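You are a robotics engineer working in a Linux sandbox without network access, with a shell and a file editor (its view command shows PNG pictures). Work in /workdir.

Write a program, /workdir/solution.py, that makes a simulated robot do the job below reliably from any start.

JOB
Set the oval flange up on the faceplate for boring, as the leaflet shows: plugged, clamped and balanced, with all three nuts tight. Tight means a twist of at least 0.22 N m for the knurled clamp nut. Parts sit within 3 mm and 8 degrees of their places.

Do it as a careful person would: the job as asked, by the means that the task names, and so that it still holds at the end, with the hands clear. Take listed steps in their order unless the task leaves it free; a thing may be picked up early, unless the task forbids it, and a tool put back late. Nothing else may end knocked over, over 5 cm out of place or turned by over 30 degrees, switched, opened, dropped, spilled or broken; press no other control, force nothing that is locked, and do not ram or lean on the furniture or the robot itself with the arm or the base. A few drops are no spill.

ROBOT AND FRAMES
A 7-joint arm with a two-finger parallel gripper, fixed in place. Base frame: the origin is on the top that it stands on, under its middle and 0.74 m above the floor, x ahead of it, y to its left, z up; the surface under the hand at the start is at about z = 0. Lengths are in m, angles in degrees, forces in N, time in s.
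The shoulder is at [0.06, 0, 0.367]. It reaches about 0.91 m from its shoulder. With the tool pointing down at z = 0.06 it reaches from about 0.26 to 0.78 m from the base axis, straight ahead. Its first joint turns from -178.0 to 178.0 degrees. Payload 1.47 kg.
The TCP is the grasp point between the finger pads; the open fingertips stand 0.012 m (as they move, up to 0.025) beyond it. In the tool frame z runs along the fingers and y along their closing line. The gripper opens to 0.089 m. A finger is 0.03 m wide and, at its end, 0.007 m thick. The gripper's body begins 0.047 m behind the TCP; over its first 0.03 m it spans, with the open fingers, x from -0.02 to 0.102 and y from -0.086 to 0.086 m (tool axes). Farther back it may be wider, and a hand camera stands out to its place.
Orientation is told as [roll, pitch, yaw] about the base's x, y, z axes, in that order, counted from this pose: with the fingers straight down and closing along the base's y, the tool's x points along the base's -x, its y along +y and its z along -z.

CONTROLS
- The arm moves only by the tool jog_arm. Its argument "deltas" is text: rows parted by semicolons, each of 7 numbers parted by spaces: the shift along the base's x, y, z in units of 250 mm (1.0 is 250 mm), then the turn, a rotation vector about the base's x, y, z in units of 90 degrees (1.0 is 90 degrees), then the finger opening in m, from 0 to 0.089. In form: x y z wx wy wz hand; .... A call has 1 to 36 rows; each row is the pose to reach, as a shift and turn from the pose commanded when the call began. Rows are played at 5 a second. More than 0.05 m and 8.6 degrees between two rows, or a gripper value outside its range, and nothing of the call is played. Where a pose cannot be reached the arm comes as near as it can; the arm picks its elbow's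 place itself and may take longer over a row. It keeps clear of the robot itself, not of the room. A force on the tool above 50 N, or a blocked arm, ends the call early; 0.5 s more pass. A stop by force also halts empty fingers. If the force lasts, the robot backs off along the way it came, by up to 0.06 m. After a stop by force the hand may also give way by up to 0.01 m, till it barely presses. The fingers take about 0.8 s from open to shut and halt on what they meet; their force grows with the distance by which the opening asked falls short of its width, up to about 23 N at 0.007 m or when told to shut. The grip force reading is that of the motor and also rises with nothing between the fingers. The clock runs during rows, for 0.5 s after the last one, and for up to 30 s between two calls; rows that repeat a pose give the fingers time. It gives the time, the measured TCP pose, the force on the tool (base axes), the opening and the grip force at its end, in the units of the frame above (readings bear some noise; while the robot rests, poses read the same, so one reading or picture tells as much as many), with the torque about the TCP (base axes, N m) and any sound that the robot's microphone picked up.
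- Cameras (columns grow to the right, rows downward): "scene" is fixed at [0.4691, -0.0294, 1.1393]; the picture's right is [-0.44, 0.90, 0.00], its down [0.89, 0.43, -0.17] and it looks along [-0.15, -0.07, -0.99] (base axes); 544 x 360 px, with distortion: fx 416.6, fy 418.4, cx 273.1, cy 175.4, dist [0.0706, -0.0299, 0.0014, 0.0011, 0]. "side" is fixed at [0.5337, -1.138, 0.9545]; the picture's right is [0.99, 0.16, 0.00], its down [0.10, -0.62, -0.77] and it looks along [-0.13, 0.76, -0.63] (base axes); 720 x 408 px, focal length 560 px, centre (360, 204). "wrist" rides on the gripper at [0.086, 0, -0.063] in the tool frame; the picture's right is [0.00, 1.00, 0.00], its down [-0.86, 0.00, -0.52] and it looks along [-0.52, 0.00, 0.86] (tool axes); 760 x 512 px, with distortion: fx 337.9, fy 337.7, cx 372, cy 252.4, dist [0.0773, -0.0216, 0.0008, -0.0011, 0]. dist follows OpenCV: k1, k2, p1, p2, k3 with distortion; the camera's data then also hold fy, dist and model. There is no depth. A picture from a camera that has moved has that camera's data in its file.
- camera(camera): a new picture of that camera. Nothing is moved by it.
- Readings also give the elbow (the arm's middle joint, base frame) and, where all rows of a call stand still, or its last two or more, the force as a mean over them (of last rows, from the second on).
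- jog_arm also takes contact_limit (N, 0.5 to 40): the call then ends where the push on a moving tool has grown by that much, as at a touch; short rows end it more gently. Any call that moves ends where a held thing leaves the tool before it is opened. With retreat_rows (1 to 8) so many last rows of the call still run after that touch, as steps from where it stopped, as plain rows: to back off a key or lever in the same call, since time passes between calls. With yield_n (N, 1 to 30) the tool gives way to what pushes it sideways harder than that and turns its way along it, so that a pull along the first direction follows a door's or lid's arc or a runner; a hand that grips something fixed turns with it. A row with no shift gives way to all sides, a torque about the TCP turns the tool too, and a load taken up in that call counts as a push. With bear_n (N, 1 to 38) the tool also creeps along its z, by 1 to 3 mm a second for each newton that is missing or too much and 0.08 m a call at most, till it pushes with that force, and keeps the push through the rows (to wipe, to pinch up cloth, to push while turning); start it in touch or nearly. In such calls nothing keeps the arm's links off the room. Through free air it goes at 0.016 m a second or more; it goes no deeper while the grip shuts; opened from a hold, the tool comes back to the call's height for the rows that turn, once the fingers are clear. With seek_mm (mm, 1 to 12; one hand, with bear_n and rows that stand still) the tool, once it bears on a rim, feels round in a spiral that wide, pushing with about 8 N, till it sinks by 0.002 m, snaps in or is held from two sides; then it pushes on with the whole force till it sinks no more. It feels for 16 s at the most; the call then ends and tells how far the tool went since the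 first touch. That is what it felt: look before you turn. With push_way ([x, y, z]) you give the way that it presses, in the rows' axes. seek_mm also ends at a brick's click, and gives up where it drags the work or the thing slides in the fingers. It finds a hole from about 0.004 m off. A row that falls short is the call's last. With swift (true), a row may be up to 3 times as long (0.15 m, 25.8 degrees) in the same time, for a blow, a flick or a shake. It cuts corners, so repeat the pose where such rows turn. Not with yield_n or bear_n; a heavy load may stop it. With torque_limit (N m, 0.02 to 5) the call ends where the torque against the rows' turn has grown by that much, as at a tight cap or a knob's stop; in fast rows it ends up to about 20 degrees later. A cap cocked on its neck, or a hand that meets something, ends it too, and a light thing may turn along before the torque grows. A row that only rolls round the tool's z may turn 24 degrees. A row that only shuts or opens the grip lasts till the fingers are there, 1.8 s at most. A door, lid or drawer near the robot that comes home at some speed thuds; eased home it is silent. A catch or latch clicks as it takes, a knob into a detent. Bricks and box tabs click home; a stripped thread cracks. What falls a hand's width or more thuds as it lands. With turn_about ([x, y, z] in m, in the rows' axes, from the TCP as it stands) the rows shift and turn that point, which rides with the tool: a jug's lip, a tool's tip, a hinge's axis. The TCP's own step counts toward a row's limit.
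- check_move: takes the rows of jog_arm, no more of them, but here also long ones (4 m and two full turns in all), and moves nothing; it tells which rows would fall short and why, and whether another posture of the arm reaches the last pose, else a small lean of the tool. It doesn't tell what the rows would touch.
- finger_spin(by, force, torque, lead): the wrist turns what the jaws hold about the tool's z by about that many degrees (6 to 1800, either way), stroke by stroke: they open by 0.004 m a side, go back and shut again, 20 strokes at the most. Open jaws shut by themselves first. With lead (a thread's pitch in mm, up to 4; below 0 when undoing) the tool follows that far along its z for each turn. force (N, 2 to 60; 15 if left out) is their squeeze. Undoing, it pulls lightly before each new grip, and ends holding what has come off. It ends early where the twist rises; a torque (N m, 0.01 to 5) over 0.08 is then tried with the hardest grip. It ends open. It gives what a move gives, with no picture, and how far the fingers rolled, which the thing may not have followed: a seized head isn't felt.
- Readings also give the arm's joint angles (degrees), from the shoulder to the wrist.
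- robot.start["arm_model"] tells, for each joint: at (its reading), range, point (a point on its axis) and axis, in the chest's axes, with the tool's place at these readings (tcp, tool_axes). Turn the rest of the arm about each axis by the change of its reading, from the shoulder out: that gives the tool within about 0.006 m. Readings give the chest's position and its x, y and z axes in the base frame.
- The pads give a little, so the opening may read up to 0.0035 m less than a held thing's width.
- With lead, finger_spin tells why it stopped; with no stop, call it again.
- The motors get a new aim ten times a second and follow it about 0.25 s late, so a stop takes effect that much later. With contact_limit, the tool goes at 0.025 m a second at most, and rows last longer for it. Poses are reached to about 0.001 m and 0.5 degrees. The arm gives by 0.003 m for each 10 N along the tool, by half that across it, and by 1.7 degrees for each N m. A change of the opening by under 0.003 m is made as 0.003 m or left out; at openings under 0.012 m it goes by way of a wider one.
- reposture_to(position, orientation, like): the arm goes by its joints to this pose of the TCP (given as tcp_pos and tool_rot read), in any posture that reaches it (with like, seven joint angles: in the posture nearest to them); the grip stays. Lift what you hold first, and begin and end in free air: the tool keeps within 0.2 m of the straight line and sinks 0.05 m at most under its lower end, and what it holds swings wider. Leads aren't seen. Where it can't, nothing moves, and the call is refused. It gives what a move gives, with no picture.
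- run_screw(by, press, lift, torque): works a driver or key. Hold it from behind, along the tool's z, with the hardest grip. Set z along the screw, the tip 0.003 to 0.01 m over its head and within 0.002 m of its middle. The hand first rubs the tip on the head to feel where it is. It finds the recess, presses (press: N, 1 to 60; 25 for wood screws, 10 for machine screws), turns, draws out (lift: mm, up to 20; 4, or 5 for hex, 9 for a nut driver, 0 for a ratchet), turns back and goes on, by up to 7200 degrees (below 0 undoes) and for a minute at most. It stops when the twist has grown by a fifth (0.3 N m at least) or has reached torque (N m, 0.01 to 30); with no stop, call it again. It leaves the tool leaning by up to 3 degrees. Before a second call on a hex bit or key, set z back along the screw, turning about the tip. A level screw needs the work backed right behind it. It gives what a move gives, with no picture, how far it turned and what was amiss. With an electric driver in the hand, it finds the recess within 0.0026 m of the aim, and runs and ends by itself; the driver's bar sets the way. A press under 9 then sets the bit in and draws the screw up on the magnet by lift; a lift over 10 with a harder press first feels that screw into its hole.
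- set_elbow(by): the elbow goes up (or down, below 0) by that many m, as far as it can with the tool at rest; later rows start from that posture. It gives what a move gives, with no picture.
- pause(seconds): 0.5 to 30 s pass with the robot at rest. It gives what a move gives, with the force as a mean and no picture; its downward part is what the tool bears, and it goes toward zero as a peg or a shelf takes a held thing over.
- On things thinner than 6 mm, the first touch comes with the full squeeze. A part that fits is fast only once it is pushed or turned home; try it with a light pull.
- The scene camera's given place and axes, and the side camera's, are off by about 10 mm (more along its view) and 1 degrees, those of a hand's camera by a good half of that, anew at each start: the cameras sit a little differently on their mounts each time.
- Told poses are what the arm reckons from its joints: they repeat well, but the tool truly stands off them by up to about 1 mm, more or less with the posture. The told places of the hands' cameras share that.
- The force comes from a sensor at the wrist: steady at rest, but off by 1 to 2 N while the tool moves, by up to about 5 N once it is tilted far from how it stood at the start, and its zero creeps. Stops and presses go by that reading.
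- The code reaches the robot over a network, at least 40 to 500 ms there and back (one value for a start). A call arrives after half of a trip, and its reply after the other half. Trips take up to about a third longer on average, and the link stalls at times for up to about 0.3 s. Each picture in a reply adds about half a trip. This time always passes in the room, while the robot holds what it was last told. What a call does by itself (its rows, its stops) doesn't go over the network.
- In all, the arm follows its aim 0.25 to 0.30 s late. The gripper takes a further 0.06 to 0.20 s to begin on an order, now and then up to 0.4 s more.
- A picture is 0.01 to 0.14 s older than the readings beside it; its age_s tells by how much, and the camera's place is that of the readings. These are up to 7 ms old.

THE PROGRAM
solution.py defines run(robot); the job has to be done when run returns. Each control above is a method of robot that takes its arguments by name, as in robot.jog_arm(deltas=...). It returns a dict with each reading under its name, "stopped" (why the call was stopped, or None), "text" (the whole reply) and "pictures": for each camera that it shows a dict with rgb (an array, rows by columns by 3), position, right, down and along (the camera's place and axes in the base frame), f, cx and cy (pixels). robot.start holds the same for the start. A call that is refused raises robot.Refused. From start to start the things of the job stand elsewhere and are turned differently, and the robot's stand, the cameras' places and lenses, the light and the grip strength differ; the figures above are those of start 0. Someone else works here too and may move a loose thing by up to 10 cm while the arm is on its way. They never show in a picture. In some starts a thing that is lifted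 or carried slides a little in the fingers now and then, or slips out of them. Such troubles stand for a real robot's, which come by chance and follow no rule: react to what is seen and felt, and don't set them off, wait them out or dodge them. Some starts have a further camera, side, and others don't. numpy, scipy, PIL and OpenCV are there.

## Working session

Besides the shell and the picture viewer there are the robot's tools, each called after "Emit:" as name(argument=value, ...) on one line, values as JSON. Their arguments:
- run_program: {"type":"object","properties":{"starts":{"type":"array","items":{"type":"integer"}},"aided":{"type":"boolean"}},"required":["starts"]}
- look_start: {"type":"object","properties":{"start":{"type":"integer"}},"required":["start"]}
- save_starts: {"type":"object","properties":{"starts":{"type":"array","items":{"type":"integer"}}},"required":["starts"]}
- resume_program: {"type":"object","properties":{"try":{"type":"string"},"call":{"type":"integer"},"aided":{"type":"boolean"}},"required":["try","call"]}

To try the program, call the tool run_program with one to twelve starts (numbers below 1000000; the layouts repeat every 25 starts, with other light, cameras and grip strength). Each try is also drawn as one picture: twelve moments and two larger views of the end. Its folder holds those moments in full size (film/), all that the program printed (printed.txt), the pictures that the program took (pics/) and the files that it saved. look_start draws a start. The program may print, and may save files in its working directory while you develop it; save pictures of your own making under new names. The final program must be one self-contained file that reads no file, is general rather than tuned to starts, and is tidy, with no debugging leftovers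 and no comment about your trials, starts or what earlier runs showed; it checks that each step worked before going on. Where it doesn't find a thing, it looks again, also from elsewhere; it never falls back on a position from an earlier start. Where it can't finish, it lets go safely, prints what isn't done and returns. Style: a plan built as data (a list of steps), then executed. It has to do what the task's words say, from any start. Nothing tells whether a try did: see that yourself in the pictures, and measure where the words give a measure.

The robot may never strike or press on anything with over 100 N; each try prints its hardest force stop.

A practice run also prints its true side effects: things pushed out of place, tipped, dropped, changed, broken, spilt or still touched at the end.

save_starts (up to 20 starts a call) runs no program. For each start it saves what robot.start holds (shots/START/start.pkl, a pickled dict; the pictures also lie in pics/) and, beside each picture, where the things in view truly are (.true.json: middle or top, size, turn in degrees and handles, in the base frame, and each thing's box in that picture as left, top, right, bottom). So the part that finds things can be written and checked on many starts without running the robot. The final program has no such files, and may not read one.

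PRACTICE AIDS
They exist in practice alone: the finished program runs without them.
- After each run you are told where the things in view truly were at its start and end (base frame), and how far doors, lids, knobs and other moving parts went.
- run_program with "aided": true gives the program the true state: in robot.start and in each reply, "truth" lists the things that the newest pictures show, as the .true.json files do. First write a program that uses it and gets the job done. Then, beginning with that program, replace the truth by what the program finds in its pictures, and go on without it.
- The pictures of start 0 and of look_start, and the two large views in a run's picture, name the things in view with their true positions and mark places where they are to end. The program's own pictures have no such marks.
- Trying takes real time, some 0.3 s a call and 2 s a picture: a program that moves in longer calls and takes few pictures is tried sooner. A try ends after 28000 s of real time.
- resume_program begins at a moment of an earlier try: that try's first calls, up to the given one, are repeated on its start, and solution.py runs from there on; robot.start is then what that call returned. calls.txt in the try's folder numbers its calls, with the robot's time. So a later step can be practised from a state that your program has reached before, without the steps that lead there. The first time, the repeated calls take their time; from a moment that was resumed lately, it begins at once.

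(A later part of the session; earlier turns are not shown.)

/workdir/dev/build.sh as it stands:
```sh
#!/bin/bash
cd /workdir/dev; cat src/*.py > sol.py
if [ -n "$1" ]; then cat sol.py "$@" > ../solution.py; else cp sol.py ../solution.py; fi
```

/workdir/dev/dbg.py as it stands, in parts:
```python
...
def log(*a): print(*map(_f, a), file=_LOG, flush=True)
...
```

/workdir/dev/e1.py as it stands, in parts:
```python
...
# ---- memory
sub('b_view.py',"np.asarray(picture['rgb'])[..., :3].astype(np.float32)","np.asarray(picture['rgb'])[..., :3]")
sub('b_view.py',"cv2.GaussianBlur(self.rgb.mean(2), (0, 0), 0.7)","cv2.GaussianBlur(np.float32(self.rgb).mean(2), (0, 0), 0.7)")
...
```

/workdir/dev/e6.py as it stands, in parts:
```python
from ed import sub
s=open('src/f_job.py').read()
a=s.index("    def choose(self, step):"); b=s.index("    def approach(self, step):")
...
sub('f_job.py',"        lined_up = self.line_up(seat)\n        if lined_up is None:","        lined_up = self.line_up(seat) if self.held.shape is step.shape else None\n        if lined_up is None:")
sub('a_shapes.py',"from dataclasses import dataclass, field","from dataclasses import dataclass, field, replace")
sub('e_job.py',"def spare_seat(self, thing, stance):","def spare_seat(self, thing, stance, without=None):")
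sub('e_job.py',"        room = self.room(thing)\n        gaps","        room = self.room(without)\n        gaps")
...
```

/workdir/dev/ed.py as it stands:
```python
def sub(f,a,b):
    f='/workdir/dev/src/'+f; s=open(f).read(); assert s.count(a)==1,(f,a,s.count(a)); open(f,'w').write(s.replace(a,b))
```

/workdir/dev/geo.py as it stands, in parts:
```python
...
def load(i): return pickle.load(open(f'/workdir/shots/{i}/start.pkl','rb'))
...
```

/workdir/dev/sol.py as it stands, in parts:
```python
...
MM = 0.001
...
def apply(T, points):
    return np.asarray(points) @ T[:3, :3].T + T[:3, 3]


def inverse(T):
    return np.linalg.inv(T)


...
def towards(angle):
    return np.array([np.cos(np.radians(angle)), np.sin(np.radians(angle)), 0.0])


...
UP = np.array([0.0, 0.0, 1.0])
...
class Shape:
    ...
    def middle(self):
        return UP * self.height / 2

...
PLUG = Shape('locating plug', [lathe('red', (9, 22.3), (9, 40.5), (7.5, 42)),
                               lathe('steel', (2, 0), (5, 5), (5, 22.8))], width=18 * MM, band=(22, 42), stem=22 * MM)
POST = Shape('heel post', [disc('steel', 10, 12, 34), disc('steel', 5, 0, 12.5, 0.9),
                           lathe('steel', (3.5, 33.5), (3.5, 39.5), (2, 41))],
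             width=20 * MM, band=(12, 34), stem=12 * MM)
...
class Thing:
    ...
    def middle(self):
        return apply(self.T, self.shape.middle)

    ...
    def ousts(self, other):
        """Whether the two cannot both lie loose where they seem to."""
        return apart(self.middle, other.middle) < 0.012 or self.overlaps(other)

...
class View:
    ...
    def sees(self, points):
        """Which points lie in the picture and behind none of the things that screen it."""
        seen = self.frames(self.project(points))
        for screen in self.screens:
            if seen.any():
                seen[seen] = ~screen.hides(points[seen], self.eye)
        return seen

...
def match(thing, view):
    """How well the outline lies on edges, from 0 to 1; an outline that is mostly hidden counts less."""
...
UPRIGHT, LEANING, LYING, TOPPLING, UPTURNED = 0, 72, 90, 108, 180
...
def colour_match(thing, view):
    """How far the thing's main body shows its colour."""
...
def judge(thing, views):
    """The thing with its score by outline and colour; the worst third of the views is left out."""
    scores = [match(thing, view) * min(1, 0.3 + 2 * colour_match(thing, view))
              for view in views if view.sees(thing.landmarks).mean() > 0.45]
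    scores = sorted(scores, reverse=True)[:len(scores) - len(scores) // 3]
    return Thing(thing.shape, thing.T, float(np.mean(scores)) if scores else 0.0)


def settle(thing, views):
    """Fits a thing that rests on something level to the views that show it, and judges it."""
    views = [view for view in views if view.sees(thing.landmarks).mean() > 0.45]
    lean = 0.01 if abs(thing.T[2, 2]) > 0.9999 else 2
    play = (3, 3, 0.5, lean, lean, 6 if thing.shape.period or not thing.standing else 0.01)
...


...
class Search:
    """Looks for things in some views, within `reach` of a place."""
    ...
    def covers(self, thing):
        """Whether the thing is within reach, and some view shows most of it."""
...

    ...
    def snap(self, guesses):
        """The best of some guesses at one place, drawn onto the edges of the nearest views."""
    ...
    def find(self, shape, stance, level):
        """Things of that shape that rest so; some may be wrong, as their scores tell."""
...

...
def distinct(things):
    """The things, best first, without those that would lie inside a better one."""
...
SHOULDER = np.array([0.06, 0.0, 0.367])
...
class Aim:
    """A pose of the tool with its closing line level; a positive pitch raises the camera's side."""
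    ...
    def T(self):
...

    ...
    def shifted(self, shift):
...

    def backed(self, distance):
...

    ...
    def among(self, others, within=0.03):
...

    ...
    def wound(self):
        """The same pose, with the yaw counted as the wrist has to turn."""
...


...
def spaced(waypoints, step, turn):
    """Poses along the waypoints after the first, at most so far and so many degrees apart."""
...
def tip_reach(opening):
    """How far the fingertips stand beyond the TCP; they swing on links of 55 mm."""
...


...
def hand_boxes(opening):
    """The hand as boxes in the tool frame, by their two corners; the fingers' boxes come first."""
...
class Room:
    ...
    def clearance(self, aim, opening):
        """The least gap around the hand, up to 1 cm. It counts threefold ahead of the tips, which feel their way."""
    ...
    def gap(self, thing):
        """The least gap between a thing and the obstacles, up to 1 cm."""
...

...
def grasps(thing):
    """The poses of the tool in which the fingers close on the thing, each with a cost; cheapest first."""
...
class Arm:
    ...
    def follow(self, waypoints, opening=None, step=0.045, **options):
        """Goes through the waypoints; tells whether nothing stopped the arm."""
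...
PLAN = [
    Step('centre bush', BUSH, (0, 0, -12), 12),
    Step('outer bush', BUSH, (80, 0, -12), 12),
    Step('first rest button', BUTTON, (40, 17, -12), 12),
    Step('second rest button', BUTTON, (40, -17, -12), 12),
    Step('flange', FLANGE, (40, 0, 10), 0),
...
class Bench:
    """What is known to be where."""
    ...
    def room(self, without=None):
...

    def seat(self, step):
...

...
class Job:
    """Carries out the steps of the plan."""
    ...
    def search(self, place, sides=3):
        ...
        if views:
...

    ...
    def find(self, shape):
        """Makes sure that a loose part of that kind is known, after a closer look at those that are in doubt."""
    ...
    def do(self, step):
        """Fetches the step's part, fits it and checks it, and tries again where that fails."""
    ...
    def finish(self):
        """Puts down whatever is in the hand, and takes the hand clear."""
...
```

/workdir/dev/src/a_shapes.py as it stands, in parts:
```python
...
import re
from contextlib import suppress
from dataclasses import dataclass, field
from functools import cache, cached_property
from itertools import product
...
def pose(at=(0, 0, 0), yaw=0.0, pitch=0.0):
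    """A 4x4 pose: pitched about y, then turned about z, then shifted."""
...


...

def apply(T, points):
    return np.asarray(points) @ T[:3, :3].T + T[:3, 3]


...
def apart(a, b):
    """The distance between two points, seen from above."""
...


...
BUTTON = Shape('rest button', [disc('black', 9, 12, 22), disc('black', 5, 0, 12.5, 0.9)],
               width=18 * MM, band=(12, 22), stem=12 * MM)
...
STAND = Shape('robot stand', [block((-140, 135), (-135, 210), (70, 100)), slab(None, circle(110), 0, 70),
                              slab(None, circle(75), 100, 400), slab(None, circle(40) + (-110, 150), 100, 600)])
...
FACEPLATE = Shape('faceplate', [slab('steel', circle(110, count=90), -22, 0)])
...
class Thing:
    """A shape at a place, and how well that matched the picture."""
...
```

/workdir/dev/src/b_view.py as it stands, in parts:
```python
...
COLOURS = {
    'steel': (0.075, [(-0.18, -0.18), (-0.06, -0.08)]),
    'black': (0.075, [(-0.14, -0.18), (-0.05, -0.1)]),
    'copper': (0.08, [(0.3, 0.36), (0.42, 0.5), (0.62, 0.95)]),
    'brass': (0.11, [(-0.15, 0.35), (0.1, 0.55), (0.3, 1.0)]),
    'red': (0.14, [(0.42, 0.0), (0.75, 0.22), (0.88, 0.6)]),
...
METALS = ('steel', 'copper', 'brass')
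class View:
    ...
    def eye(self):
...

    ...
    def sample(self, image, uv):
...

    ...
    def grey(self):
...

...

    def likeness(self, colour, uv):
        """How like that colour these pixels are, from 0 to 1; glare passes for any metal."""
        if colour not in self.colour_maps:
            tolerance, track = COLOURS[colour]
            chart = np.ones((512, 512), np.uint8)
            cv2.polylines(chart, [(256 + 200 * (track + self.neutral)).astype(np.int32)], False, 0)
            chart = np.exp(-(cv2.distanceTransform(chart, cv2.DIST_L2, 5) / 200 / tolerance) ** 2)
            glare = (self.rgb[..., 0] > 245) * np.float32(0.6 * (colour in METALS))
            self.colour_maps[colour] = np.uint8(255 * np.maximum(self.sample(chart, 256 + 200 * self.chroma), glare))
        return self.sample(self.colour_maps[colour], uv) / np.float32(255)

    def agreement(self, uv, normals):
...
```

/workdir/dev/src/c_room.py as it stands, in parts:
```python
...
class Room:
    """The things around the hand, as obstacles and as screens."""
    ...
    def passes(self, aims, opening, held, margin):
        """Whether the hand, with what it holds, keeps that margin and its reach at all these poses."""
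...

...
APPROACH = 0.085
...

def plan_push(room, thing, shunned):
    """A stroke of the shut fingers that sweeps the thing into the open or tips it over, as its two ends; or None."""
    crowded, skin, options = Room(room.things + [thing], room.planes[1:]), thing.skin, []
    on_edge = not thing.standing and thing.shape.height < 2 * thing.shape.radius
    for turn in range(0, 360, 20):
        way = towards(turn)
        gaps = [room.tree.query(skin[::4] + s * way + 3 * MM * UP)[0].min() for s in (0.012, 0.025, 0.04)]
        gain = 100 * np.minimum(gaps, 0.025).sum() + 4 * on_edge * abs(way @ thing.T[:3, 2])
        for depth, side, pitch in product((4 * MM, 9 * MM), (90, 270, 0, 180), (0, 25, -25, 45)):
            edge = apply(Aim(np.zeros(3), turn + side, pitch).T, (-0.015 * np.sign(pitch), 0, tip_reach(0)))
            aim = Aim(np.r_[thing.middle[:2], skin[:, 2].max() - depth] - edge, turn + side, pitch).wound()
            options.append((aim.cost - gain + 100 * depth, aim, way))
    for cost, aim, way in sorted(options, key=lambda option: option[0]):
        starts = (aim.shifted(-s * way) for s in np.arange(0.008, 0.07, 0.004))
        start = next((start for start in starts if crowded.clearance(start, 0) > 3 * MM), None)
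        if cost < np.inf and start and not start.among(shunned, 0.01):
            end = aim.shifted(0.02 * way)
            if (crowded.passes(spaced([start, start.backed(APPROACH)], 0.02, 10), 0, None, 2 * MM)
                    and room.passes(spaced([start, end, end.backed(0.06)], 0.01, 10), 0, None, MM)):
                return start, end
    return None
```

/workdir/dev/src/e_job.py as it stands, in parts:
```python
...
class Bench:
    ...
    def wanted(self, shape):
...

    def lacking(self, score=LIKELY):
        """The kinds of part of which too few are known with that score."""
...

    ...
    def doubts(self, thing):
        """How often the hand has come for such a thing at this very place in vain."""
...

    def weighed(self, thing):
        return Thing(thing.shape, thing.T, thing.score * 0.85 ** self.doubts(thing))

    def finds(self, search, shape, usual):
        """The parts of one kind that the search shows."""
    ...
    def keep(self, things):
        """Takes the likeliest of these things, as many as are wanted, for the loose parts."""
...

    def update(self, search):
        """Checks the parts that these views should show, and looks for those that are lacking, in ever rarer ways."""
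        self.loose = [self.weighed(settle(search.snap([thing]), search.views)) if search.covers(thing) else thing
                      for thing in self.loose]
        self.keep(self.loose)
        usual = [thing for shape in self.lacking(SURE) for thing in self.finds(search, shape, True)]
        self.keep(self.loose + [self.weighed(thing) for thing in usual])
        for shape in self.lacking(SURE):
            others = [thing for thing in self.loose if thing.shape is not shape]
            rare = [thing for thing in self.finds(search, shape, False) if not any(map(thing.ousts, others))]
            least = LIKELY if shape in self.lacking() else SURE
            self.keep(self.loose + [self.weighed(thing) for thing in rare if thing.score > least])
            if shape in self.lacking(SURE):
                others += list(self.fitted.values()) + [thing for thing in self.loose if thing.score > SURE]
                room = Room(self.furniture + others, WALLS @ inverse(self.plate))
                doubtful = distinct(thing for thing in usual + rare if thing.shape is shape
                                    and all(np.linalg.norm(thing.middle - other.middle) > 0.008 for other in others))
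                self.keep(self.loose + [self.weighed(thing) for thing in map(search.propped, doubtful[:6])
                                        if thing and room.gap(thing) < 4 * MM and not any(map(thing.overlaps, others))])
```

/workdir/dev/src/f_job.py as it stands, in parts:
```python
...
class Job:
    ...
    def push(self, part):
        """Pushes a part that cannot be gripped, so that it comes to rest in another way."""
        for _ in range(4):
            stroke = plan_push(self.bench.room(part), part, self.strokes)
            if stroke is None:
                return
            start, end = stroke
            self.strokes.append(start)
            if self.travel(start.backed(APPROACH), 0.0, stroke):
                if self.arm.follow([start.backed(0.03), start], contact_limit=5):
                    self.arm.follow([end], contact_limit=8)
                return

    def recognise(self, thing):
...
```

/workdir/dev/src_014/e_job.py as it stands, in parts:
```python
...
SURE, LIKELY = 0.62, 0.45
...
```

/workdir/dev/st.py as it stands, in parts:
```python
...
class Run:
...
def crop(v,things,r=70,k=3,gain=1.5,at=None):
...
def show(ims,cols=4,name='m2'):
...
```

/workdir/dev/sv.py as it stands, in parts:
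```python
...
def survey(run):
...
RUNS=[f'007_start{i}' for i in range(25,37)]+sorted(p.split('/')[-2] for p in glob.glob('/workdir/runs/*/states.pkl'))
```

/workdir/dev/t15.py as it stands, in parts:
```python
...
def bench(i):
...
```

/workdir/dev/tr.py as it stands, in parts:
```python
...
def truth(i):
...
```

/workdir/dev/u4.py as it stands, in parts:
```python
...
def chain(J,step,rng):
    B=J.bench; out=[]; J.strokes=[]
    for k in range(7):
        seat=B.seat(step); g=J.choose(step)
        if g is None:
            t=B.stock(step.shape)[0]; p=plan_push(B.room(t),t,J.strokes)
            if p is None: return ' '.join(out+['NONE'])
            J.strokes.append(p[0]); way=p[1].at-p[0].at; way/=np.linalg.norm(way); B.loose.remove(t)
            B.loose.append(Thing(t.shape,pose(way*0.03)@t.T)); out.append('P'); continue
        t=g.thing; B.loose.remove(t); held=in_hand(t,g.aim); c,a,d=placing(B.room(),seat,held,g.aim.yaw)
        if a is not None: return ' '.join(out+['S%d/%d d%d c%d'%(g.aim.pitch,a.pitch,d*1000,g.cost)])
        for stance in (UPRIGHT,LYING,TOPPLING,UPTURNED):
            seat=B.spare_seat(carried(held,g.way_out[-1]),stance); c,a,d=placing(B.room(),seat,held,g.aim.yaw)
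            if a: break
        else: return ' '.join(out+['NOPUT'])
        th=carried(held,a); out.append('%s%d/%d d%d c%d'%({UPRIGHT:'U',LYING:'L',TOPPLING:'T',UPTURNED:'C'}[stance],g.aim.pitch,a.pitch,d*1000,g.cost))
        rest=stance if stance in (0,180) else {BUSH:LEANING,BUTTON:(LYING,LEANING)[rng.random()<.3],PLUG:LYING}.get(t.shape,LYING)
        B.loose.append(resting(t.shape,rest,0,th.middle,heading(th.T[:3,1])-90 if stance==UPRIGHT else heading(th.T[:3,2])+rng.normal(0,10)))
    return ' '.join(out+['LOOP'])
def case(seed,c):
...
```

View /workdir/pics/m2.png

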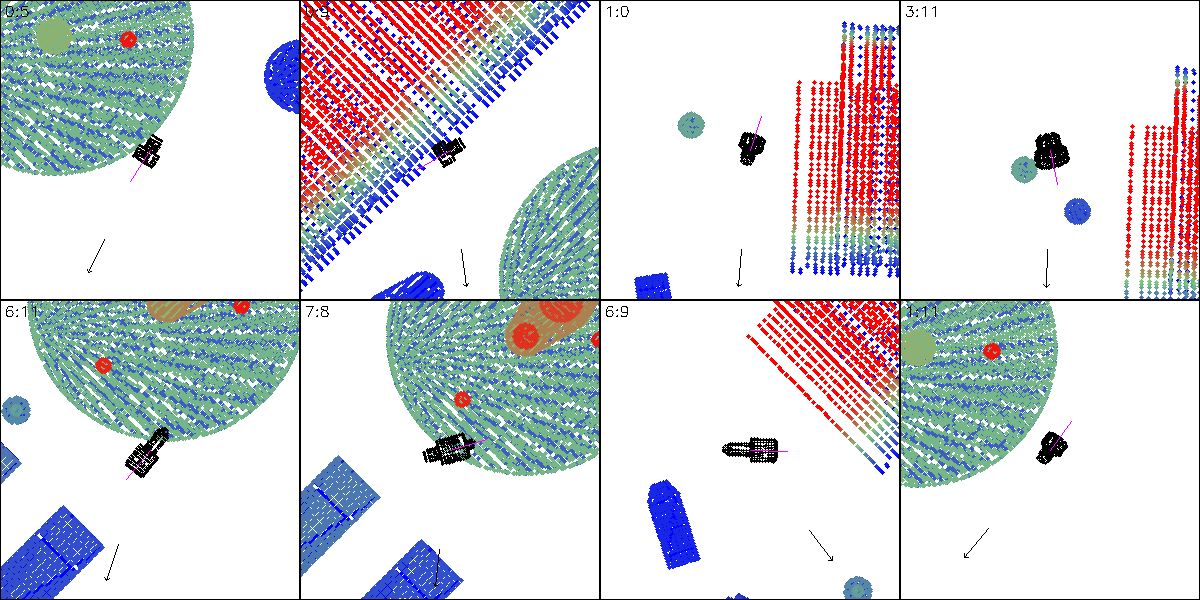

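```bash
cd /workdir/dev; cat > u7.py <<'E'
from u4 import *
def gaps(room,aim,opening):
    boxes=hand_boxes(round(opening,4)); L=apply(inverse(aim.T),room.points); c,h=boxes.mean(1),(boxes[:,1]-boxes[:,0])/2
    return (np.sqrt((np.maximum(abs(L[:,None]-c)-h,0)**2).sum(2).min(0))*1000).round()
if __name__=='__main__':
  c,seed=map(int,sys.argv[1].split(':')); J,step,t,rng,i=case(seed*100+c,c); B=J.bench; room=B.room(t); n=0
  for cost,aim in grasps(t):
    n+=1
    if n<60 and n%4==0: print('%.1f'%cost,'tw%.0f p%.0f'%(aim.twist,aim.pitch),(apply(inverse(aim.T),t.band_middle)*1000).round(),gaps(room,aim,t.shape.width+.006),round(room.clearance(aim,t.shape.width+.006)*1000,1))
  print(n)
E
python u7.py 0:5
```

```text
2.7 tw175 p-10 [-3.  0. 22.] [18.  0. 17.  0. 16.  0. 27. 32.  6.] 0.0
2.8 tw175 p-20 [-3.  0. 22.] [19.  0. 16.  0. 16.  0. 11. 20.  2.] 0.0
2.9 tw175 p0 [ 0.  0. 22.] [18.  1. 18.  0. 18.  1. 32. 33. 26.] 0.0
3.0 tw175 p-20 [-3.  0. 18.] [20.  1. 16.  0. 16.  0. 11. 18.  2.] 0.0
3.1 tw175 p-30 [-3. -0. 21.] [20.  0. 16.  0. 15.  0.  0.  7.  2.] 0.0
3.3 tw175 p-10 [ 6. -0. 22.] [19.  0. 18.  0. 18.  0. 28. 32. 13.] 0.0
3.3 tw175 p-20 [-6. -0. 21.] [19.  0. 16.  0. 15.  0.  8. 20.  2.] 0.0
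3.5 tw175 p-38 [-3. -0. 22.] [20.  0. 15.  0. 15.  0.  0.  0.  2.] 0.0
3.5 tw175 p-20 [-6.  0. 19.] [20.  2. 16.  0. 15.  0.  8. 18.  2.] 0.0
3.6 tw175 p0 [ 6.  0. 22.] [20.  1. 20.  0. 19.  1. 32. 33. 31.] 0.0
3.7 tw175 p10 [ 0.  0. 18.] [19.  2. 19.  0. 19.  0. 24. 37. 43.] 0.0
3.8 tw175 p10 [ 3. -0. 22.] [19.  0. 20.  0. 20.  0. 27. 38. 47.] 0.0
3.9 tw175 p-30 [ 6. -0. 18.] [21.  0. 17.  0. 16.  0.  1.  4.  2.] 0.0
4.0 tw175 p-38 [ 6. -0. 22.] [20.  0. 16.  0. 15.  0.  0.  0.  2.] 0.0
153
```

```bash
cd /workdir/dev; python - <<'E'
from ed import sub
s=open('src/c_room.py').read()
i=s.index('def plan_push(')
s=s[:i]+'''def strokes(room, thing):
    """Ways for the shut fingers to move a thing, as (cost, pose where they meet it, direction, whether from above)."""
    skin = thing.skin
    top = skin[:, 2].max()
    crest = skin[skin[:, 2] > top - 0.7 * MM]
    tips = ((0, 0), (0, 0.011), (0, -0.011), (25, -0.015), (-25, 0.015), (45, -0.015))
    for turn in range(0, 360, 20):
        way = towards(turn)
        gaps = [room.tree.query(skin[::4] + s * way + 3 * MM * UP)[0].min() for s in (0.012, 0.025, 0.04)]
        headroom = room.tree.query(thing.middle + 0.04 * way + 0.1 * UP)[0]
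        gain = 100 * np.minimum(gaps, 0.025).sum() + 100 * min(headroom, 0.08) + 2 * abs(way @ thing.T[:3, 2])
        front = crest[crest @ way >= np.median(crest @ way) - MM].mean(0)
        spots = ((front, 3 * MM, True), (thing.middle, 4 * MM, False), (thing.middle, 9 * MM, False))
        for (spot, depth, drags), side, (pitch, offset) in product(spots, (90, 270, 0, 180), tips):
            edge = apply(Aim(np.zeros(3), turn + side, pitch).T, (offset, 0, tip_reach(0)))
            aim = Aim(np.r_[spot[:2], top - depth] - edge, turn + side, pitch).wound()
            if aim.cost < np.inf:
                yield aim.cost - gain + 100 * depth + 50 * abs(offset), aim, way, drags


def plan_stroke(room, thing, shunned):
    """The two ends of a stroke that drags or sweeps the thing into the open, or tips it over; None if there is none."""
    crowded = Room(room.things + [thing], room.planes[1:])
    for _, aim, way, drags in sorted(strokes(room, thing), key=lambda stroke: stroke[0]):
        end = aim.shifted(0.03 * way)
        if room.passes([aim, end], 0, None, MM):
            starts = (aim.shifted(-s * way) for s in np.arange(0.008, 0.07, 0.004))
            start = aim if drags else next((s for s in starts if crowded.clearance(s, 0) > 3 * MM), None)
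            if (start and not start.among(shunned, 0.01)
                    and crowded.passes(spaced([start.backed(0.008), start.backed(APPROACH)], 0.02, 10), 0, None, MM)
                    and room.passes(spaced([start.backed(0.01), start, end, end.backed(0.06)], 0.01, 10), 0, None, MM)):
                return start, end
    return None


'''
open('src/c_room.py','w').write(s)
sub('f_job.py','''        """Pushes a part that cannot be gripped, so that it comes to rest in another way."""
        for _ in range(4):
            stroke = plan_push(self.bench.room(part), part, self.strokes)
''','''        """Shifts a part that cannot be gripped with the shut fingers, so that it comes to rest in another way."""
        arm = self.arm
        for _ in range(4):
            stroke = plan_stroke(self.bench.room(part), part, self.strokes)
''')
sub('f_job.py','''                if self.arm.follow([start.backed(0.03), start], contact_limit=5):
                    self.arm.follow([end], contact_limit=8)
                return
''','''                arm.follow([start.backed(0.03), start], contact_limit=2.5)
                if np.linalg.norm(arm.aim.at - start.at) < 6 * MM:
                    arm.follow([arm.aim.shifted(end.at - start.at)], contact_limit=12)
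                return
''')
E
sed -i 's/plan_push/plan_stroke/g' u4.py t29.py; sed -i "s/out.append('P')/out.append('D' if np.linalg.norm(p[1].at-p[0].at)<.031 else 'P')/" u4.py
./build.sh dbg.py wrap.py; (timeout 570 python u4.py 0 12 0 1 7 > o1.txt 2>&1 & timeout 570 python u4.py 0 12 3 6 8 10 11 > o2.txt 2>&1; wait); cat o1.txt o2.txt | sed 's/ S0\/0 d0 c[0-9]//g; s/[-0-9]*\/[-0-9]* d[0-9]* c[0-9]*//g'
```

```text
0 rest button 90 t8 L U | D L U | L U | L U | L U | D L U | L U | L U | L S | D L S | L U | L S
1 rest button 72 t7 D D D L U | S | S | L U | L U | L U | U | L U | L U | S | S | D U
7 heel post 90 t6 S | L S | L S | S | S | L S | S | D D D D L S | NONE <8 L6 r109 R257> | L S | L S | L S
3 locating bush 72 t8 S | L S | L S | S | U | S | S | S | L S | L S | S | D D D D L S
6 locating plug 90 t7 L S | L S | D L S | S | L S | S | S | L S | L S | D L S | L S | D L S
8 clamp nut 90 t7 L U | L U | U | L U | L U | U | U | D D D D D D D LOOP <7 L4 r492 R840> | D D P P D D D LOOP <8 L10 r337 R810> | U | L U | U
10 clamp washer 0 t2 | | | | | S | | | S | NONE <9 L10 r112 R573> | | NONE <11 L8 r111 R524>
11 strap clamp 0 t0 | | | | S | | | S | | | |
```

```bash
cd /workdir/dev; python - <<'E'
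from ed import sub
sub('c_room.py','''        headroom = room.tree.query(thing.middle + 0.04 * way + 0.1 * UP)[0]
        gain = 100 * np.minimum(gaps, 0.025).sum() + 100 * min(headroom, 0.08) + 2 * abs(way @ thing.T[:3, 2])
        front = crest[crest @ way >= np.median(crest @ way) - MM].mean(0)
''','''        goal = thing.middle + 0.04 * way
        gain = (100 * np.minimum(gaps, 0.025).sum() + 100 * min(room.tree.query(goal + 0.1 * UP)[0], 0.08)
                + 2 * abs(way @ thing.T[:3, 2]) - 60 * max(apart(goal, SHOULDER) - 0.6, 0))
        front = crest[crest @ way > (crest @ way).max() - 5 * MM].mean(0)
''')
sub('b_view.py','''    'black': (0.075, [(-0.14, -0.18), (-0.05, -0.1)]),''','''    'black': (0.075, [(-0.22, -0.27), (-0.05, -0.1)]),''')
sub('b_view.py','''    def likeness(self, colour, uv):
        """How like that colour these pixels are, from 0 to 1; glare passes for any metal."""
        if colour not in self.colour_maps:
            tolerance, track = COLOURS[colour]
            chart = np.ones((512, 512), np.uint8)
            cv2.polylines(chart, [(256 + 200 * (track + self.neutral)).astype(np.int32)], False, 0)
            chart = np.exp(-(cv2.distanceTransform(chart, cv2.DIST_L2, 5) / 200 / tolerance) ** 2)
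            glare = (self.rgb[..., 0] > 245) * np.float32(0.6 * (colour in METALS))
            self.colour_maps[colour] = np.uint8(255 * np.maximum(self.sample(chart, 256 + 200 * self.chroma), glare))
        return self.sample(self.colour_maps[colour], uv) / np.float32(255)
''','''    def colour_map(self, colour):
        """How like that colour each pixel is, from 0 to 1.

        Glare passes for any metal. Black is no brighter than its surroundings, and takes on their tint in the shade.
        """
        tolerance, track = COLOURS[colour]
        chart = np.ones((512, 512), np.uint8)
        cv2.polylines(chart, [(256 + 200 * (track + self.neutral)).astype(np.int32)], False, 0)
        chart = np.exp(-(cv2.distanceTransform(chart, cv2.DIST_L2, 5) / 200 / tolerance) ** 2)
        if colour == 'black':
            around = cv2.resize(cv2.medianBlur(np.uint8(self.grey[4::8, 4::8]), 15), self.grey.shape[::-1])
            tone = self.grey / (around + np.float32(1))
            chroma = self.chroma - 0.1 * np.clip(3 * (0.95 - tone), 0, 1)[..., None]
            return self.sample(chart, 256 + 200 * chroma) * np.clip(2 * (1.6 - tone), 0.1, 1)
        glare = (self.rgb[..., 0] > 245) * np.float32(0.6 * (colour in METALS))
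        return np.maximum(self.sample(chart, 256 + 200 * self.chroma), glare)

    def likeness(self, colour, uv):
        if colour not in self.colour_maps:
            self.colour_maps[colour] = np.uint8(255 * self.colour_map(colour))
        return self.sample(self.colour_maps[colour], uv) / np.float32(255)

    def screened(self, things):
        """The same view, with these things as further screens."""
        view = copy(self)
        view.screens = self.screens + things
        return view
''')
sub('a_shapes.py','''from contextlib import suppress
''','''from contextlib import suppress
from copy import copy
''')
E
./build.sh dbg.py wrap.py
cat > u8.py <<'E'
from sv import *
import time
for run in RUNS[int(sys.argv[1])::2] if (sys:=__import__('sys')) else []:
    i,V,plate=survey(run); T=truth(i); t0=time.time()
    for v in V: v.screens+=[Thing(FACEPLATE,plate),Thing(STAND,np.eye(4))]
    S=Search(V,plate[:3,3],.62); out=[]
    for stance in (UPRIGHT,LYING):
      F=distinct(S.find(BUTTON,stance,0))
      out.append(' '.join('%d%s'%(100*c.score,''.join('' if x is BUTTON else '('+x.name.split()[-1][:3]+')' for x,t in T if apart(t['centre'],c.middle)<(.004 if x is BUTTON else .03)) if any(apart(t['centre'],c.middle)<.03 for x,t in T) else '?') for c in F[:4]))
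    print(run[4:],' || '.join(out),flush=True)
E
(timeout 570 python u8.py 0 > o1.txt 2>&1 & timeout 570 python u8.py 1 > o2.txt 2>&1; wait); cat o1.txt o2.txt | sed 's/start//'
```

```text
25 81 78 32? 26? || 50 40? 38? 32
27 84 79 20? || 43 30? 29? 27?
29 78 69 32? 25? || 41 38? 33? 26?
31 82 80 36? 26? || 44 41? 33 24?
33 84 82 36? 32? || 54? 41? 40 35
35 87 83 43? 34? || 53? 52? 41? 38?
53 85 82 62? 36? || 59? 58? 54 40?
76 83 76 25? 23? || 42? 41 39 38?
80 86 21? || 51 27?
83 84 84 42? 36? || 56? 47 44? 42?
102 78 75 || 39 27? 25? 22?
105 80 37? 32? 32? || 46? 38? 32 26?
107 85 82 30? 22? || 47? 43? 40 30?
110 89 82 24? 24? || 42 39 35? 26?
12 79 62 55(pos) 38? || 45? 42 33? 33(pos)
14 81 80 31? 25? || 46 42 31? 31?
16 77 72 40? 38? || 52? 45 43 38?
18 79 78 44? 41? || 49? 41? 41? 41?
26 86 82 30? 27? || 46? 45? 41? 41?
28 84 80 34? 33? || 60? 54 52? 47
30 85 25? || 33 21?
32 88 86 38? 35? || 39 38? 37? 36(pos)
34 83 74 58? 29? || 76? 54? 40 34?
36 83 82 56? 26? || 46? 43 39? 35?
59 75 72 46? 36? || 56? 43? 42 38?
79 82 75 39? 34? || 49? 47 43? 34?
82 88 81 33? 32? || 38 33? 32? 31?
85 88 81 35? 34? || 44? 41? 39 35?
104 83 79 23? 22? || 44? 42 41? 31
106 74 73 || 46 41 27? 24?
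108 79 78 29? 26? || 44 42? 34? 27
111 81 81 57? 40? || 59? 52? 47 41?
13 83 74 36? 34? || 49? 45? 41? 27?
15 84 81 36? 35(pos) || 55 36? 34 31?
17 81 78 55? 34? || 46? 43? 42 38?
```

```bash
cd /workdir/dev; cat > u9.py <<'E'
from sv import *
import st
ims=[]
for run in ['007_start34','014_start53','007_start28','015_start111','014_start83','014_start59']:
    i,V,plate=survey(run); T=truth(i)
    for v in V: v.screens+=[Thing(FACEPLATE,plate),Thing(STAND,np.eye(4))]
    S=Search(V,plate[:3,3],.62)
    F=[c for c in distinct(S.find(BUTTON,LYING,0)) if not any(apart(t['centre'],c.middle)<.02 for x,t in T if x is BUTTON)][:2]
    for c in F:
        W=[v for v in V if v.sees(c.landmarks).mean()>.45]; print(run,c.middle,round(c.score,2),len(W),[round(match(c,v),2) for v in W],[round(colour_match(c,v),2) for v in W])
        ims+=[st.crop(v,[c],30,3) for v in (W*2)[:2]]
st.show(ims,8)
E
python u9.py
```

```text
007_start34 [0.86 0.19 0.01] 0.76 1 [0.76] [0.88]
007_start34 [0.93 0.05 0.01] 0.54 1 [0.54] [0.61]
014_start53 [0.82 0.28 0.01] 0.6 1 [0.6] [0.93]
014_start53 [1.06 0.04 0.01] 0.58 1 [0.58] [0.74]
007_start28 [0.82 0.27 0.01] 0.6 1 [0.6] [0.9]
007_start28 [1.04 0.04 0.01] 0.53 1 [0.53] [0.69]
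015_start111 [0.91 0.27 0.01] 0.59 1 [0.59] [0.83]
015_start111 [0.88 0.28 0.01] 0.52 1 [0.52] [0.9]
014_start83 [0.35 0.76 0.01] 0.56 1 [0.56] [0.91]
014_start83 [0.38 0.83 0.01] 0.44 1 [0.44] [0.88]
014_start59 [0.84 0.26 0.01] 0.56 1 [0.56] [0.8]
014_start59 [ 1.09 -0.08  0.01] 0.44 1 [0.44] [0.74]
```

View /workdir/pics/m2.png

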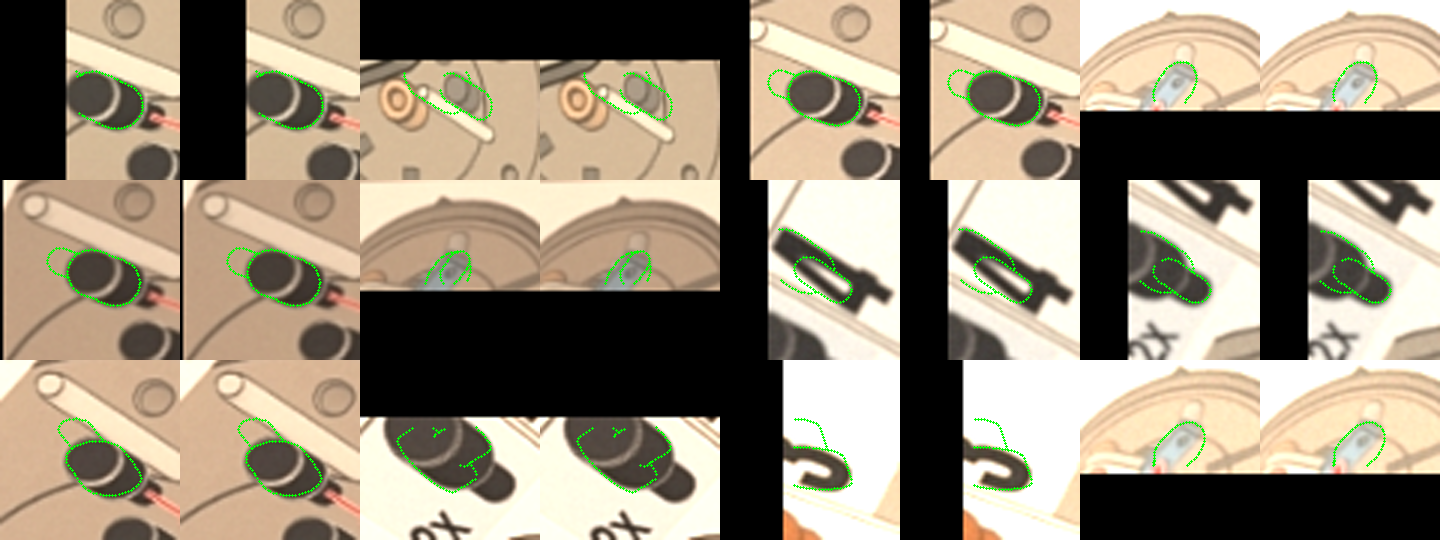

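```bash
cd /workdir/dev; python - <<'E'
from ed import sub
sub('e_job.py','''    def weighed(self, thing):
        return Thing(thing.shape, thing.T, thing.score * 0.85 ** self.doubts(thing))
''','''    def weighed(self, thing, views):
        """The thing, judged on what the sure parts around it leave in sight, and doubted for each miss there."""
        others = [other for other in self.loose if other.score > SURE and not other.ousts(thing)]
        score = judge(thing, [view.screened(others) for view in views]).score
        return Thing(thing.shape, thing.T, score * 0.85 ** self.doubts(thing))
''')
sub('e_job.py','''        self.loose = [self.weighed(settle(search.snap([thing]), search.views)) if search.covers(thing) else thing
                      for thing in self.loose]
        self.keep(self.loose)
        usual = [thing for shape in self.lacking(SURE) for thing in self.finds(search, shape, True)]
        self.keep(self.loose + [self.weighed(thing) for thing in usual])
        for shape in self.lacking(SURE):
            others = [thing for thing in self.loose if thing.shape is not shape]
            rare = [thing for thing in self.finds(search, shape, False) if not any(map(thing.ousts, others))]
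            least = LIKELY if shape in self.lacking() else SURE
            self.keep(self.loose + [self.weighed(thing) for thing in rare if thing.score > least])
''','''        def add(things, least):
            things = [self.weighed(thing, search.views) for thing in things if thing.score > least]
            self.keep(self.loose + [thing for thing in things if thing.score > least])

        shown = [thing for thing in self.loose if search.covers(thing)]
        self.loose = [thing for thing in self.loose if thing not in shown]
        add([settle(search.snap([thing]), search.views) for thing in shown], LIKELY)
        usual = [thing for shape in self.lacking(SURE) for thing in self.finds(search, shape, True)]
        add(usual, LIKELY)
        for shape in self.lacking(SURE):
            others = [thing for thing in self.loose if thing.shape is not shape]
            rare = [thing for thing in self.finds(search, shape, False) if not any(map(thing.ousts, others))]
            add(rare, LIKELY if shape in self.lacking() else SURE)
''')
sub('e_job.py','''                self.keep(self.loose + [self.weighed(thing) for thing in map(search.propped, doubtful[:6])
                                        if thing and room.gap(thing) < 4 * MM and not any(map(thing.overlaps, others))])
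''','''                add([thing for thing in map(search.propped, doubtful[:6])
                     if thing and room.gap(thing) < 4 * MM and not any(map(thing.overlaps, others))], SURE)
''')
E
./build.sh dbg.py wrap.py
cat > u10.py <<'E'
"""replay all searches of a run from its log: usage run"""
from st import *
import re,time
run=sys.argv[1]; R=Run(run); L=open(f'/workdir/runs/{run}/log.txt').read().split('\n'); pics=[]; B=None; lo,hi=int(sys.argv[2]),int(sys.argv[3]); doing=False
for n,l in enumerate(L):
    m=re.match(r'\s+# \d+ pic (\d+)',l)
    if m: pics.append(int(m[1]))
    if l.startswith('> ') and not l.startswith('> update') and not l.startswith('> search'): pics=[]
    m=re.match(r'> search \[(\S+) (\S+) (\S+)\]',l)
    if m:
        if lo<=n<=hi and pics:
            b=R.bench(pics[0]); t0=time.time()
            if B is not None and len(sys.argv)>4: b.loose=[t for t in B.loose if sum(x.shape is t.shape for x in B.loose)<=b.wanted(t.shape)]
            b.update(Search([R.view(k) for k in pics],np.array([float(x) for x in m.groups()])/1000,.2)); B=b
            sh=lambda t:'%s%.0f%s'%(t.shape.name.split()[-1][:3],t.score*100,'' if t.upright else '*')
            print(n,pics,' '.join(sh(t)+('(%d,%d)'%tuple(t.middle[:2]*1000) if t.shape in(BUTTON,) else '') for t in b.loose if t.shape in (BUTTON,POST,PLUG)),[s.name for s in b.lacking()],'t%.0f'%(time.time()-t0),flush=True)
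        pics=[]
E
timeout 550 python u10.py 016_start16 70 450
```

```text
81 [17, 18, 19] but79(97,-329) plu78 plu74 pos77 pos54 ['rest button'] t23
103 [21, 22, 23] but74*(80,-336) but50*(463,-652) plu78 plu57 pos77 pos69 [] t11
112 [24, 25] but74*(80,-336) but50*(463,-652) plu78 plu57 pos77 pos65 [] t8
121 [26, 27] but79*(80,-336) but75(96,-331) plu84 plu78 pos70 pos66 [] t11
141 [29, 30, 31] but79*(80,-336) but49*(269,-35) plu73 plu71 pos74 pos59 [] t21
149 [32, 33] but79*(80,-336) plu73 plu71 pos72 pos59 ['rest button'] t7
157 [34, 35] but79*(80,-336) but64*(386,-412) plu86 plu65 pos59 pos58 [] t17
191 [38, 39, 40] but71*(84,-445) but64*(386,-412) plu86 plu65 pos67 pos58 [] t13
212 [42, 43, 44] but69*(165,-402) but64*(386,-412) plu86 plu65 pos65 pos58 [] t15
228 [45, 46, 47] but64*(165,-402) but64*(386,-412) plu86 plu65 pos72 pos58 [] t8
244 [48, 49, 50] but64*(386,-412) but64*(165,-402) plu86 plu65 pos73 pos58 [] t11
259 [51, 52, 53] but64*(165,-402) plu86 plu80 pos77 pos63 ['rest button'] t10
267 [54, 55] but64*(165,-402) but60*(198,-228) plu86 plu80 pos72 pos63 [] t4
275 [56, 57] but64*(165,-402) but60*(198,-228) plu68 plu51 pos63 pos60 [] t18
284 [58, 59] but64*(165,-402) plu88 plu74 pos73 pos66 ['rest button'] t11
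293 [60, 61] but68*(165,-402) but49*(458,-257) plu88 plu74 pos69 pos66 [] t7
308 [62, 63, 64] but65*(165,-402) but64*(415,-368) plu88 plu74 pos72 pos69 [] t1
324 [65, 66, 67] but64*(415,-368) but63*(165,-402) plu74 plu65 pos72 pos69 [] t1
344 [68, 69, 70] but63*(165,-402) plu74 plu73 pos79 pos61 ['rest button'] t15
353 [71, 72] but63*(165,-402) but47(404,-402) plu74 plu73 pos74 pos61 [] t6
361 [73, 74] but63*(165,-402) plu73 plu68 pos74 pos61 ['rest button'] t14
371 [75, 76] but63*(165,-402) plu73 plu73 pos72 pos71 ['rest button'] t6
379 [77, 78] but63*(165,-402) plu75 plu73 pos80 pos54 ['rest button'] t17
395 [79, 80, 81] but62*(165,-402) plu75 plu73 pos80 pos72 ['rest button'] t8
403 [82, 83] but62*(165,-402) but50(384,-409) plu75 plu73 pos80 pos72 [] t4
411 [84, 85] but62*(165,-402) plu85 plu73 pos81 pos64 ['rest button'] t7
427 [86, 87, 88] but62*(165,-402) plu73 plu73 pos72 pos69 ['rest button'] t16
436 [89, 90] but62*(165,-402) plu80 plu73 pos74 pos72 ['rest button'] t11
```

```bash
cd /workdir/dev; python - <<'E'
from ed import sub
sub('b_view.py','''    def screened(self, things):
        """The same view, with these things as further screens."""
        view = copy(self)
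        view.screens = self.screens + things
        return view
''','''    def without(self, things):
        """The view without all that lies in line with these things; swollen and drawn near, they screen it."""
        view = copy(self)
        view.screens = self.screens + [Thing(thing.shape, zoom(self.eye, 0.3) @ zoom(thing.middle, 1.2) @ thing.T)
                                       for thing in things]
        return view
''')
sub('a_shapes.py','''def apply(T, points):''','''def zoom(centre, factor):
    return pose(centre) @ np.diag([factor, factor, factor, 1]) @ pose(-centre)


def apply(T, points):''')
sub('e_job.py','''        """The thing, judged on what the sure parts around it leave in sight, and doubted for each miss there."""
        others = [other for other in self.loose if other.score > SURE and not other.ousts(thing)]
        score = judge(thing, [view.screened(others) for view in views]).score
''','''        """The thing, judged on what the known parts around it do not account for, and doubted for each miss there."""
        others = [other for other in self.loose if apart(other.middle, thing.middle) < 0.1 and not other.ousts(thing)]
        score = judge(thing, [view.without(others) for view in views]).score
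''')
E
./build.sh dbg.py wrap.py; timeout 550 python u10.py 016_start16 70 450 chain
```

```text
81 [17, 18, 19] but79(97,-329) plu78 plu74 pos77 pos54 ['rest button'] t24
103 [21, 22, 23] but74*(80,-336) plu78 plu57 pos77 pos69 ['rest button'] t12
112 [24, 25] but74*(80,-336) plu78 plu57 pos77 pos65 ['rest button'] t7
121 [26, 27] but78*(80,-336) plu84 plu78 pos70 pos66 ['rest button'] t10
141 [29, 30, 31] but78*(80,-336) but49*(269,-35) plu73 plu71 pos74 pos59 [] t19
149 [32, 33] but78*(80,-336) but49*(269,-35) plu73 plu71 pos72 pos59 [] t5
157 [34, 35] but78*(80,-336) but49*(269,-35) plu86 plu65 pos59 pos58 [] t13
191 [38, 39, 40] but71*(84,-445) but49*(269,-35) plu86 plu65 pos67 pos58 [] t13
212 [42, 43, 44] but69*(165,-402) but49*(269,-35) plu86 plu65 pos65 pos58 [] t15
228 [45, 46, 47] but65*(165,-402) but49*(269,-35) plu86 plu65 pos72 pos58 [] t18
244 [48, 49, 50] but64*(165,-402) but49*(269,-35) plu86 plu65 pos73 pos58 [] t19
259 [51, 52, 53] but64*(165,-402) but49*(269,-35) plu86 plu80 pos78 pos63 [] t12
267 [54, 55] but64*(165,-402) but49*(269,-35) plu86 plu80 pos72 pos63 [] t5
275 [56, 57] but64*(165,-402) but49*(269,-35) plu68 plu51 pos63 pos60 [] t20
284 [58, 59] but64*(165,-402) but49*(269,-35) plu88 plu74 pos73 pos66 [] t11
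293 [60, 61] but68*(165,-402) but49*(269,-35) plu88 plu74 pos69 pos66 [] t7
308 [62, 63, 64] but65*(165,-402) but49*(269,-35) plu88 plu74 pos72 pos69 [] t10
324 [65, 66, 67] but64*(165,-402) but49*(269,-35) plu74 plu65 pos72 pos69 [] t9
344 [68, 69, 70] but64*(165,-402) but49*(269,-35) plu74 plu73 pos79 pos61 [] t17
353 [71, 72] but64*(165,-402) but49*(269,-35) plu74 plu73 pos74 pos61 [] t7
361 [73, 74] but64*(165,-402) but49*(269,-35) plu73 plu68 pos74 pos61 [] t19
371 [75, 76] but64*(165,-402) plu73 plu73 pos72 pos71 ['rest button'] t9
379 [77, 78] but64*(165,-402) plu75 plu73 pos80 pos54 ['rest button'] t14
395 [79, 80, 81] but62*(165,-402) plu75 plu73 pos80 pos72 ['rest button'] t10
403 [82, 83] but62*(165,-402) plu75 plu73 pos80 pos72 ['rest button'] t5
411 [84, 85] but62*(165,-402) plu85 plu73 pos81 pos64 ['rest button'] t7
427 [86, 87, 88] but62*(165,-402) plu73 plu73 pos72 pos70 ['rest button'] t14
436 [89, 90] but62*(165,-402) plu80 plu73 pos74 pos72 ['rest button'] t10
```

```bash
cd /workdir/dev; grep -n 'pic 4[3-5]$' ../runs/016_start16/log.txt; grep -n -i 'camera' ../runs/016_start16/calls.txt | sed -n 43,45p; head -3 ../runs/016_start16/calls.txt | cut -c1-200; cat > exp6.py <<'E'
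_SH={v.name:v for v in list(globals().values()) if isinstance(v,Shape)}
def _un(t): return Thing(_SH[t[0]],t[1],t[2]) if t else None
def _resume(job,run,k):
    d={d['pic']:d for d in pickle.load(open(f'/workdir/runs/{run}/states.pkl','rb'))}[k]
    b=Bench.__new__(Bench); b.plate=d['plate']; b.bare=d['bare']; b.furniture=[_un(t) for t in d['furniture']]; b.loose=[_un(t) for t in d['loose']]; b.missed=[]; b.fitted={}
    for i in d['fitted']: b.fitted[PLAN[i]]=b.seat(PLAN[i]).thing
    job.bench=b; job.arm.trim=d['trim']; job.arm.neutral=d['neutral']
def _run(robot):
    job=Job(robot); _resume(job,'016_start16',44)
    job.bench.loose=[t for t in job.bench.loose if t.shape is not BUTTON]
    job.search(np.array([.165,-.402,0]))
    job.do(PLAN[2]); job.do(PLAN[3]); job.finish()
E
./build.sh dbg.py wrap.py exp6.py
```

```text
208:  # 151 pic 43
211:  # 154 pic 44
221:  # 158 pic 45
151:151 393.5 s camera
154:154 398.2 s camera
158:158 427.1 s camera
1 1.2 s jog_arm
2 4.2 s reposture_to
3 11.4 s jog_arm
```

Emit:
resume_program(try="016_start16", call=154)

```text
start 16: the program ran to its end; ended at 804 s after 167 calls; force stops 0; side effects: none; picture: runs/018_start16/film.png
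truly, at the start (base frame, m): oval flange middle [0.388, -0.141, 0.014], turned -138.0 degrees; locating bush middle [0.367, -0.241, 0.011], turned -22.0 degrees; rest button middle [0.097, -0.329, 0.011], turned 138.0 degrees; red locating plug middle [0.359, -0.301, 0.021], turned 14.0 degrees; heel post middle [0.222, -0.243, 0.021], turned 86.0 degrees; blue strap clamp middle [0.312, 0.027, 0.005], turned -21.0 degrees; locating bush middle [0.189, -0.292, 0.011], turned 64.0 degrees; rest button middle [0.239, 0.012, 0.011], turned 50.0 degrees; red locating plug middle [0.503, -0.137, 0.021], turned 19.0 degrees; heel post middle [0.402, -0.385, 0.021], turned -72.0 degrees; blue strap clamp middle [0.387, -0.005, 0.005], turned 154.0 degrees; large balance weight middle [0.046, -0.602, 0.007], turned 156.0 degrees; small balance weight middle [0.366, -0.568, 0.007], turned -75.0 degrees; thick clamp washer middle [0.169, -0.62, 0.023], turned -94.0 degrees; thick clamp washer middle [0.166, -0.667, 0.023], turned -94.0 degrees; thick clamp washer middle [0.163, -0.715, 0.023], turned -94.0 degrees
truly, at the end (base frame, m): oval flange middle [0.388, -0.141, 0.014], turned -138.0 degrees; locating bush middle [0.275, -0.4, 0.045], turned -27.0 degrees; rest button middle [0.292, -0.44, 0.045], turned -38.0 degrees; red locating plug middle [0.359, -0.301, 0.021], turned 14.0 degrees; heel post middle [0.222, -0.243, 0.021], turned 86.0 degrees; blue strap clamp middle [0.312, 0.027, 0.005], turned -21.0 degrees; locating bush middle [0.275, -0.48, 0.045], turned 60.0 degrees; rest button middle [0.258, -0.44, 0.045], turned 37.0 degrees; red locating plug middle [0.503, -0.137, 0.021], turned 19.0 degrees; heel post middle [0.402, -0.385, 0.021], turned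 -72.0 degrees; blue strap clamp middle [0.387, -0.005, 0.005], turned 154.0 degrees; large balance weight middle [0.046, -0.602, 0.007], turned 156.0 degrees; small balance weight middle [0.366, -0.568, 0.007], turned -75.0 degrees; thick clamp washer middle [0.169, -0.62, 0.023], turned -94.0 degrees; thick clamp washer middle [0.166, -0.667, 0.023], turned -94.0 degrees; thick clamp washer middle [0.163, -0.715, 0.023], turned -94.0 degrees
```

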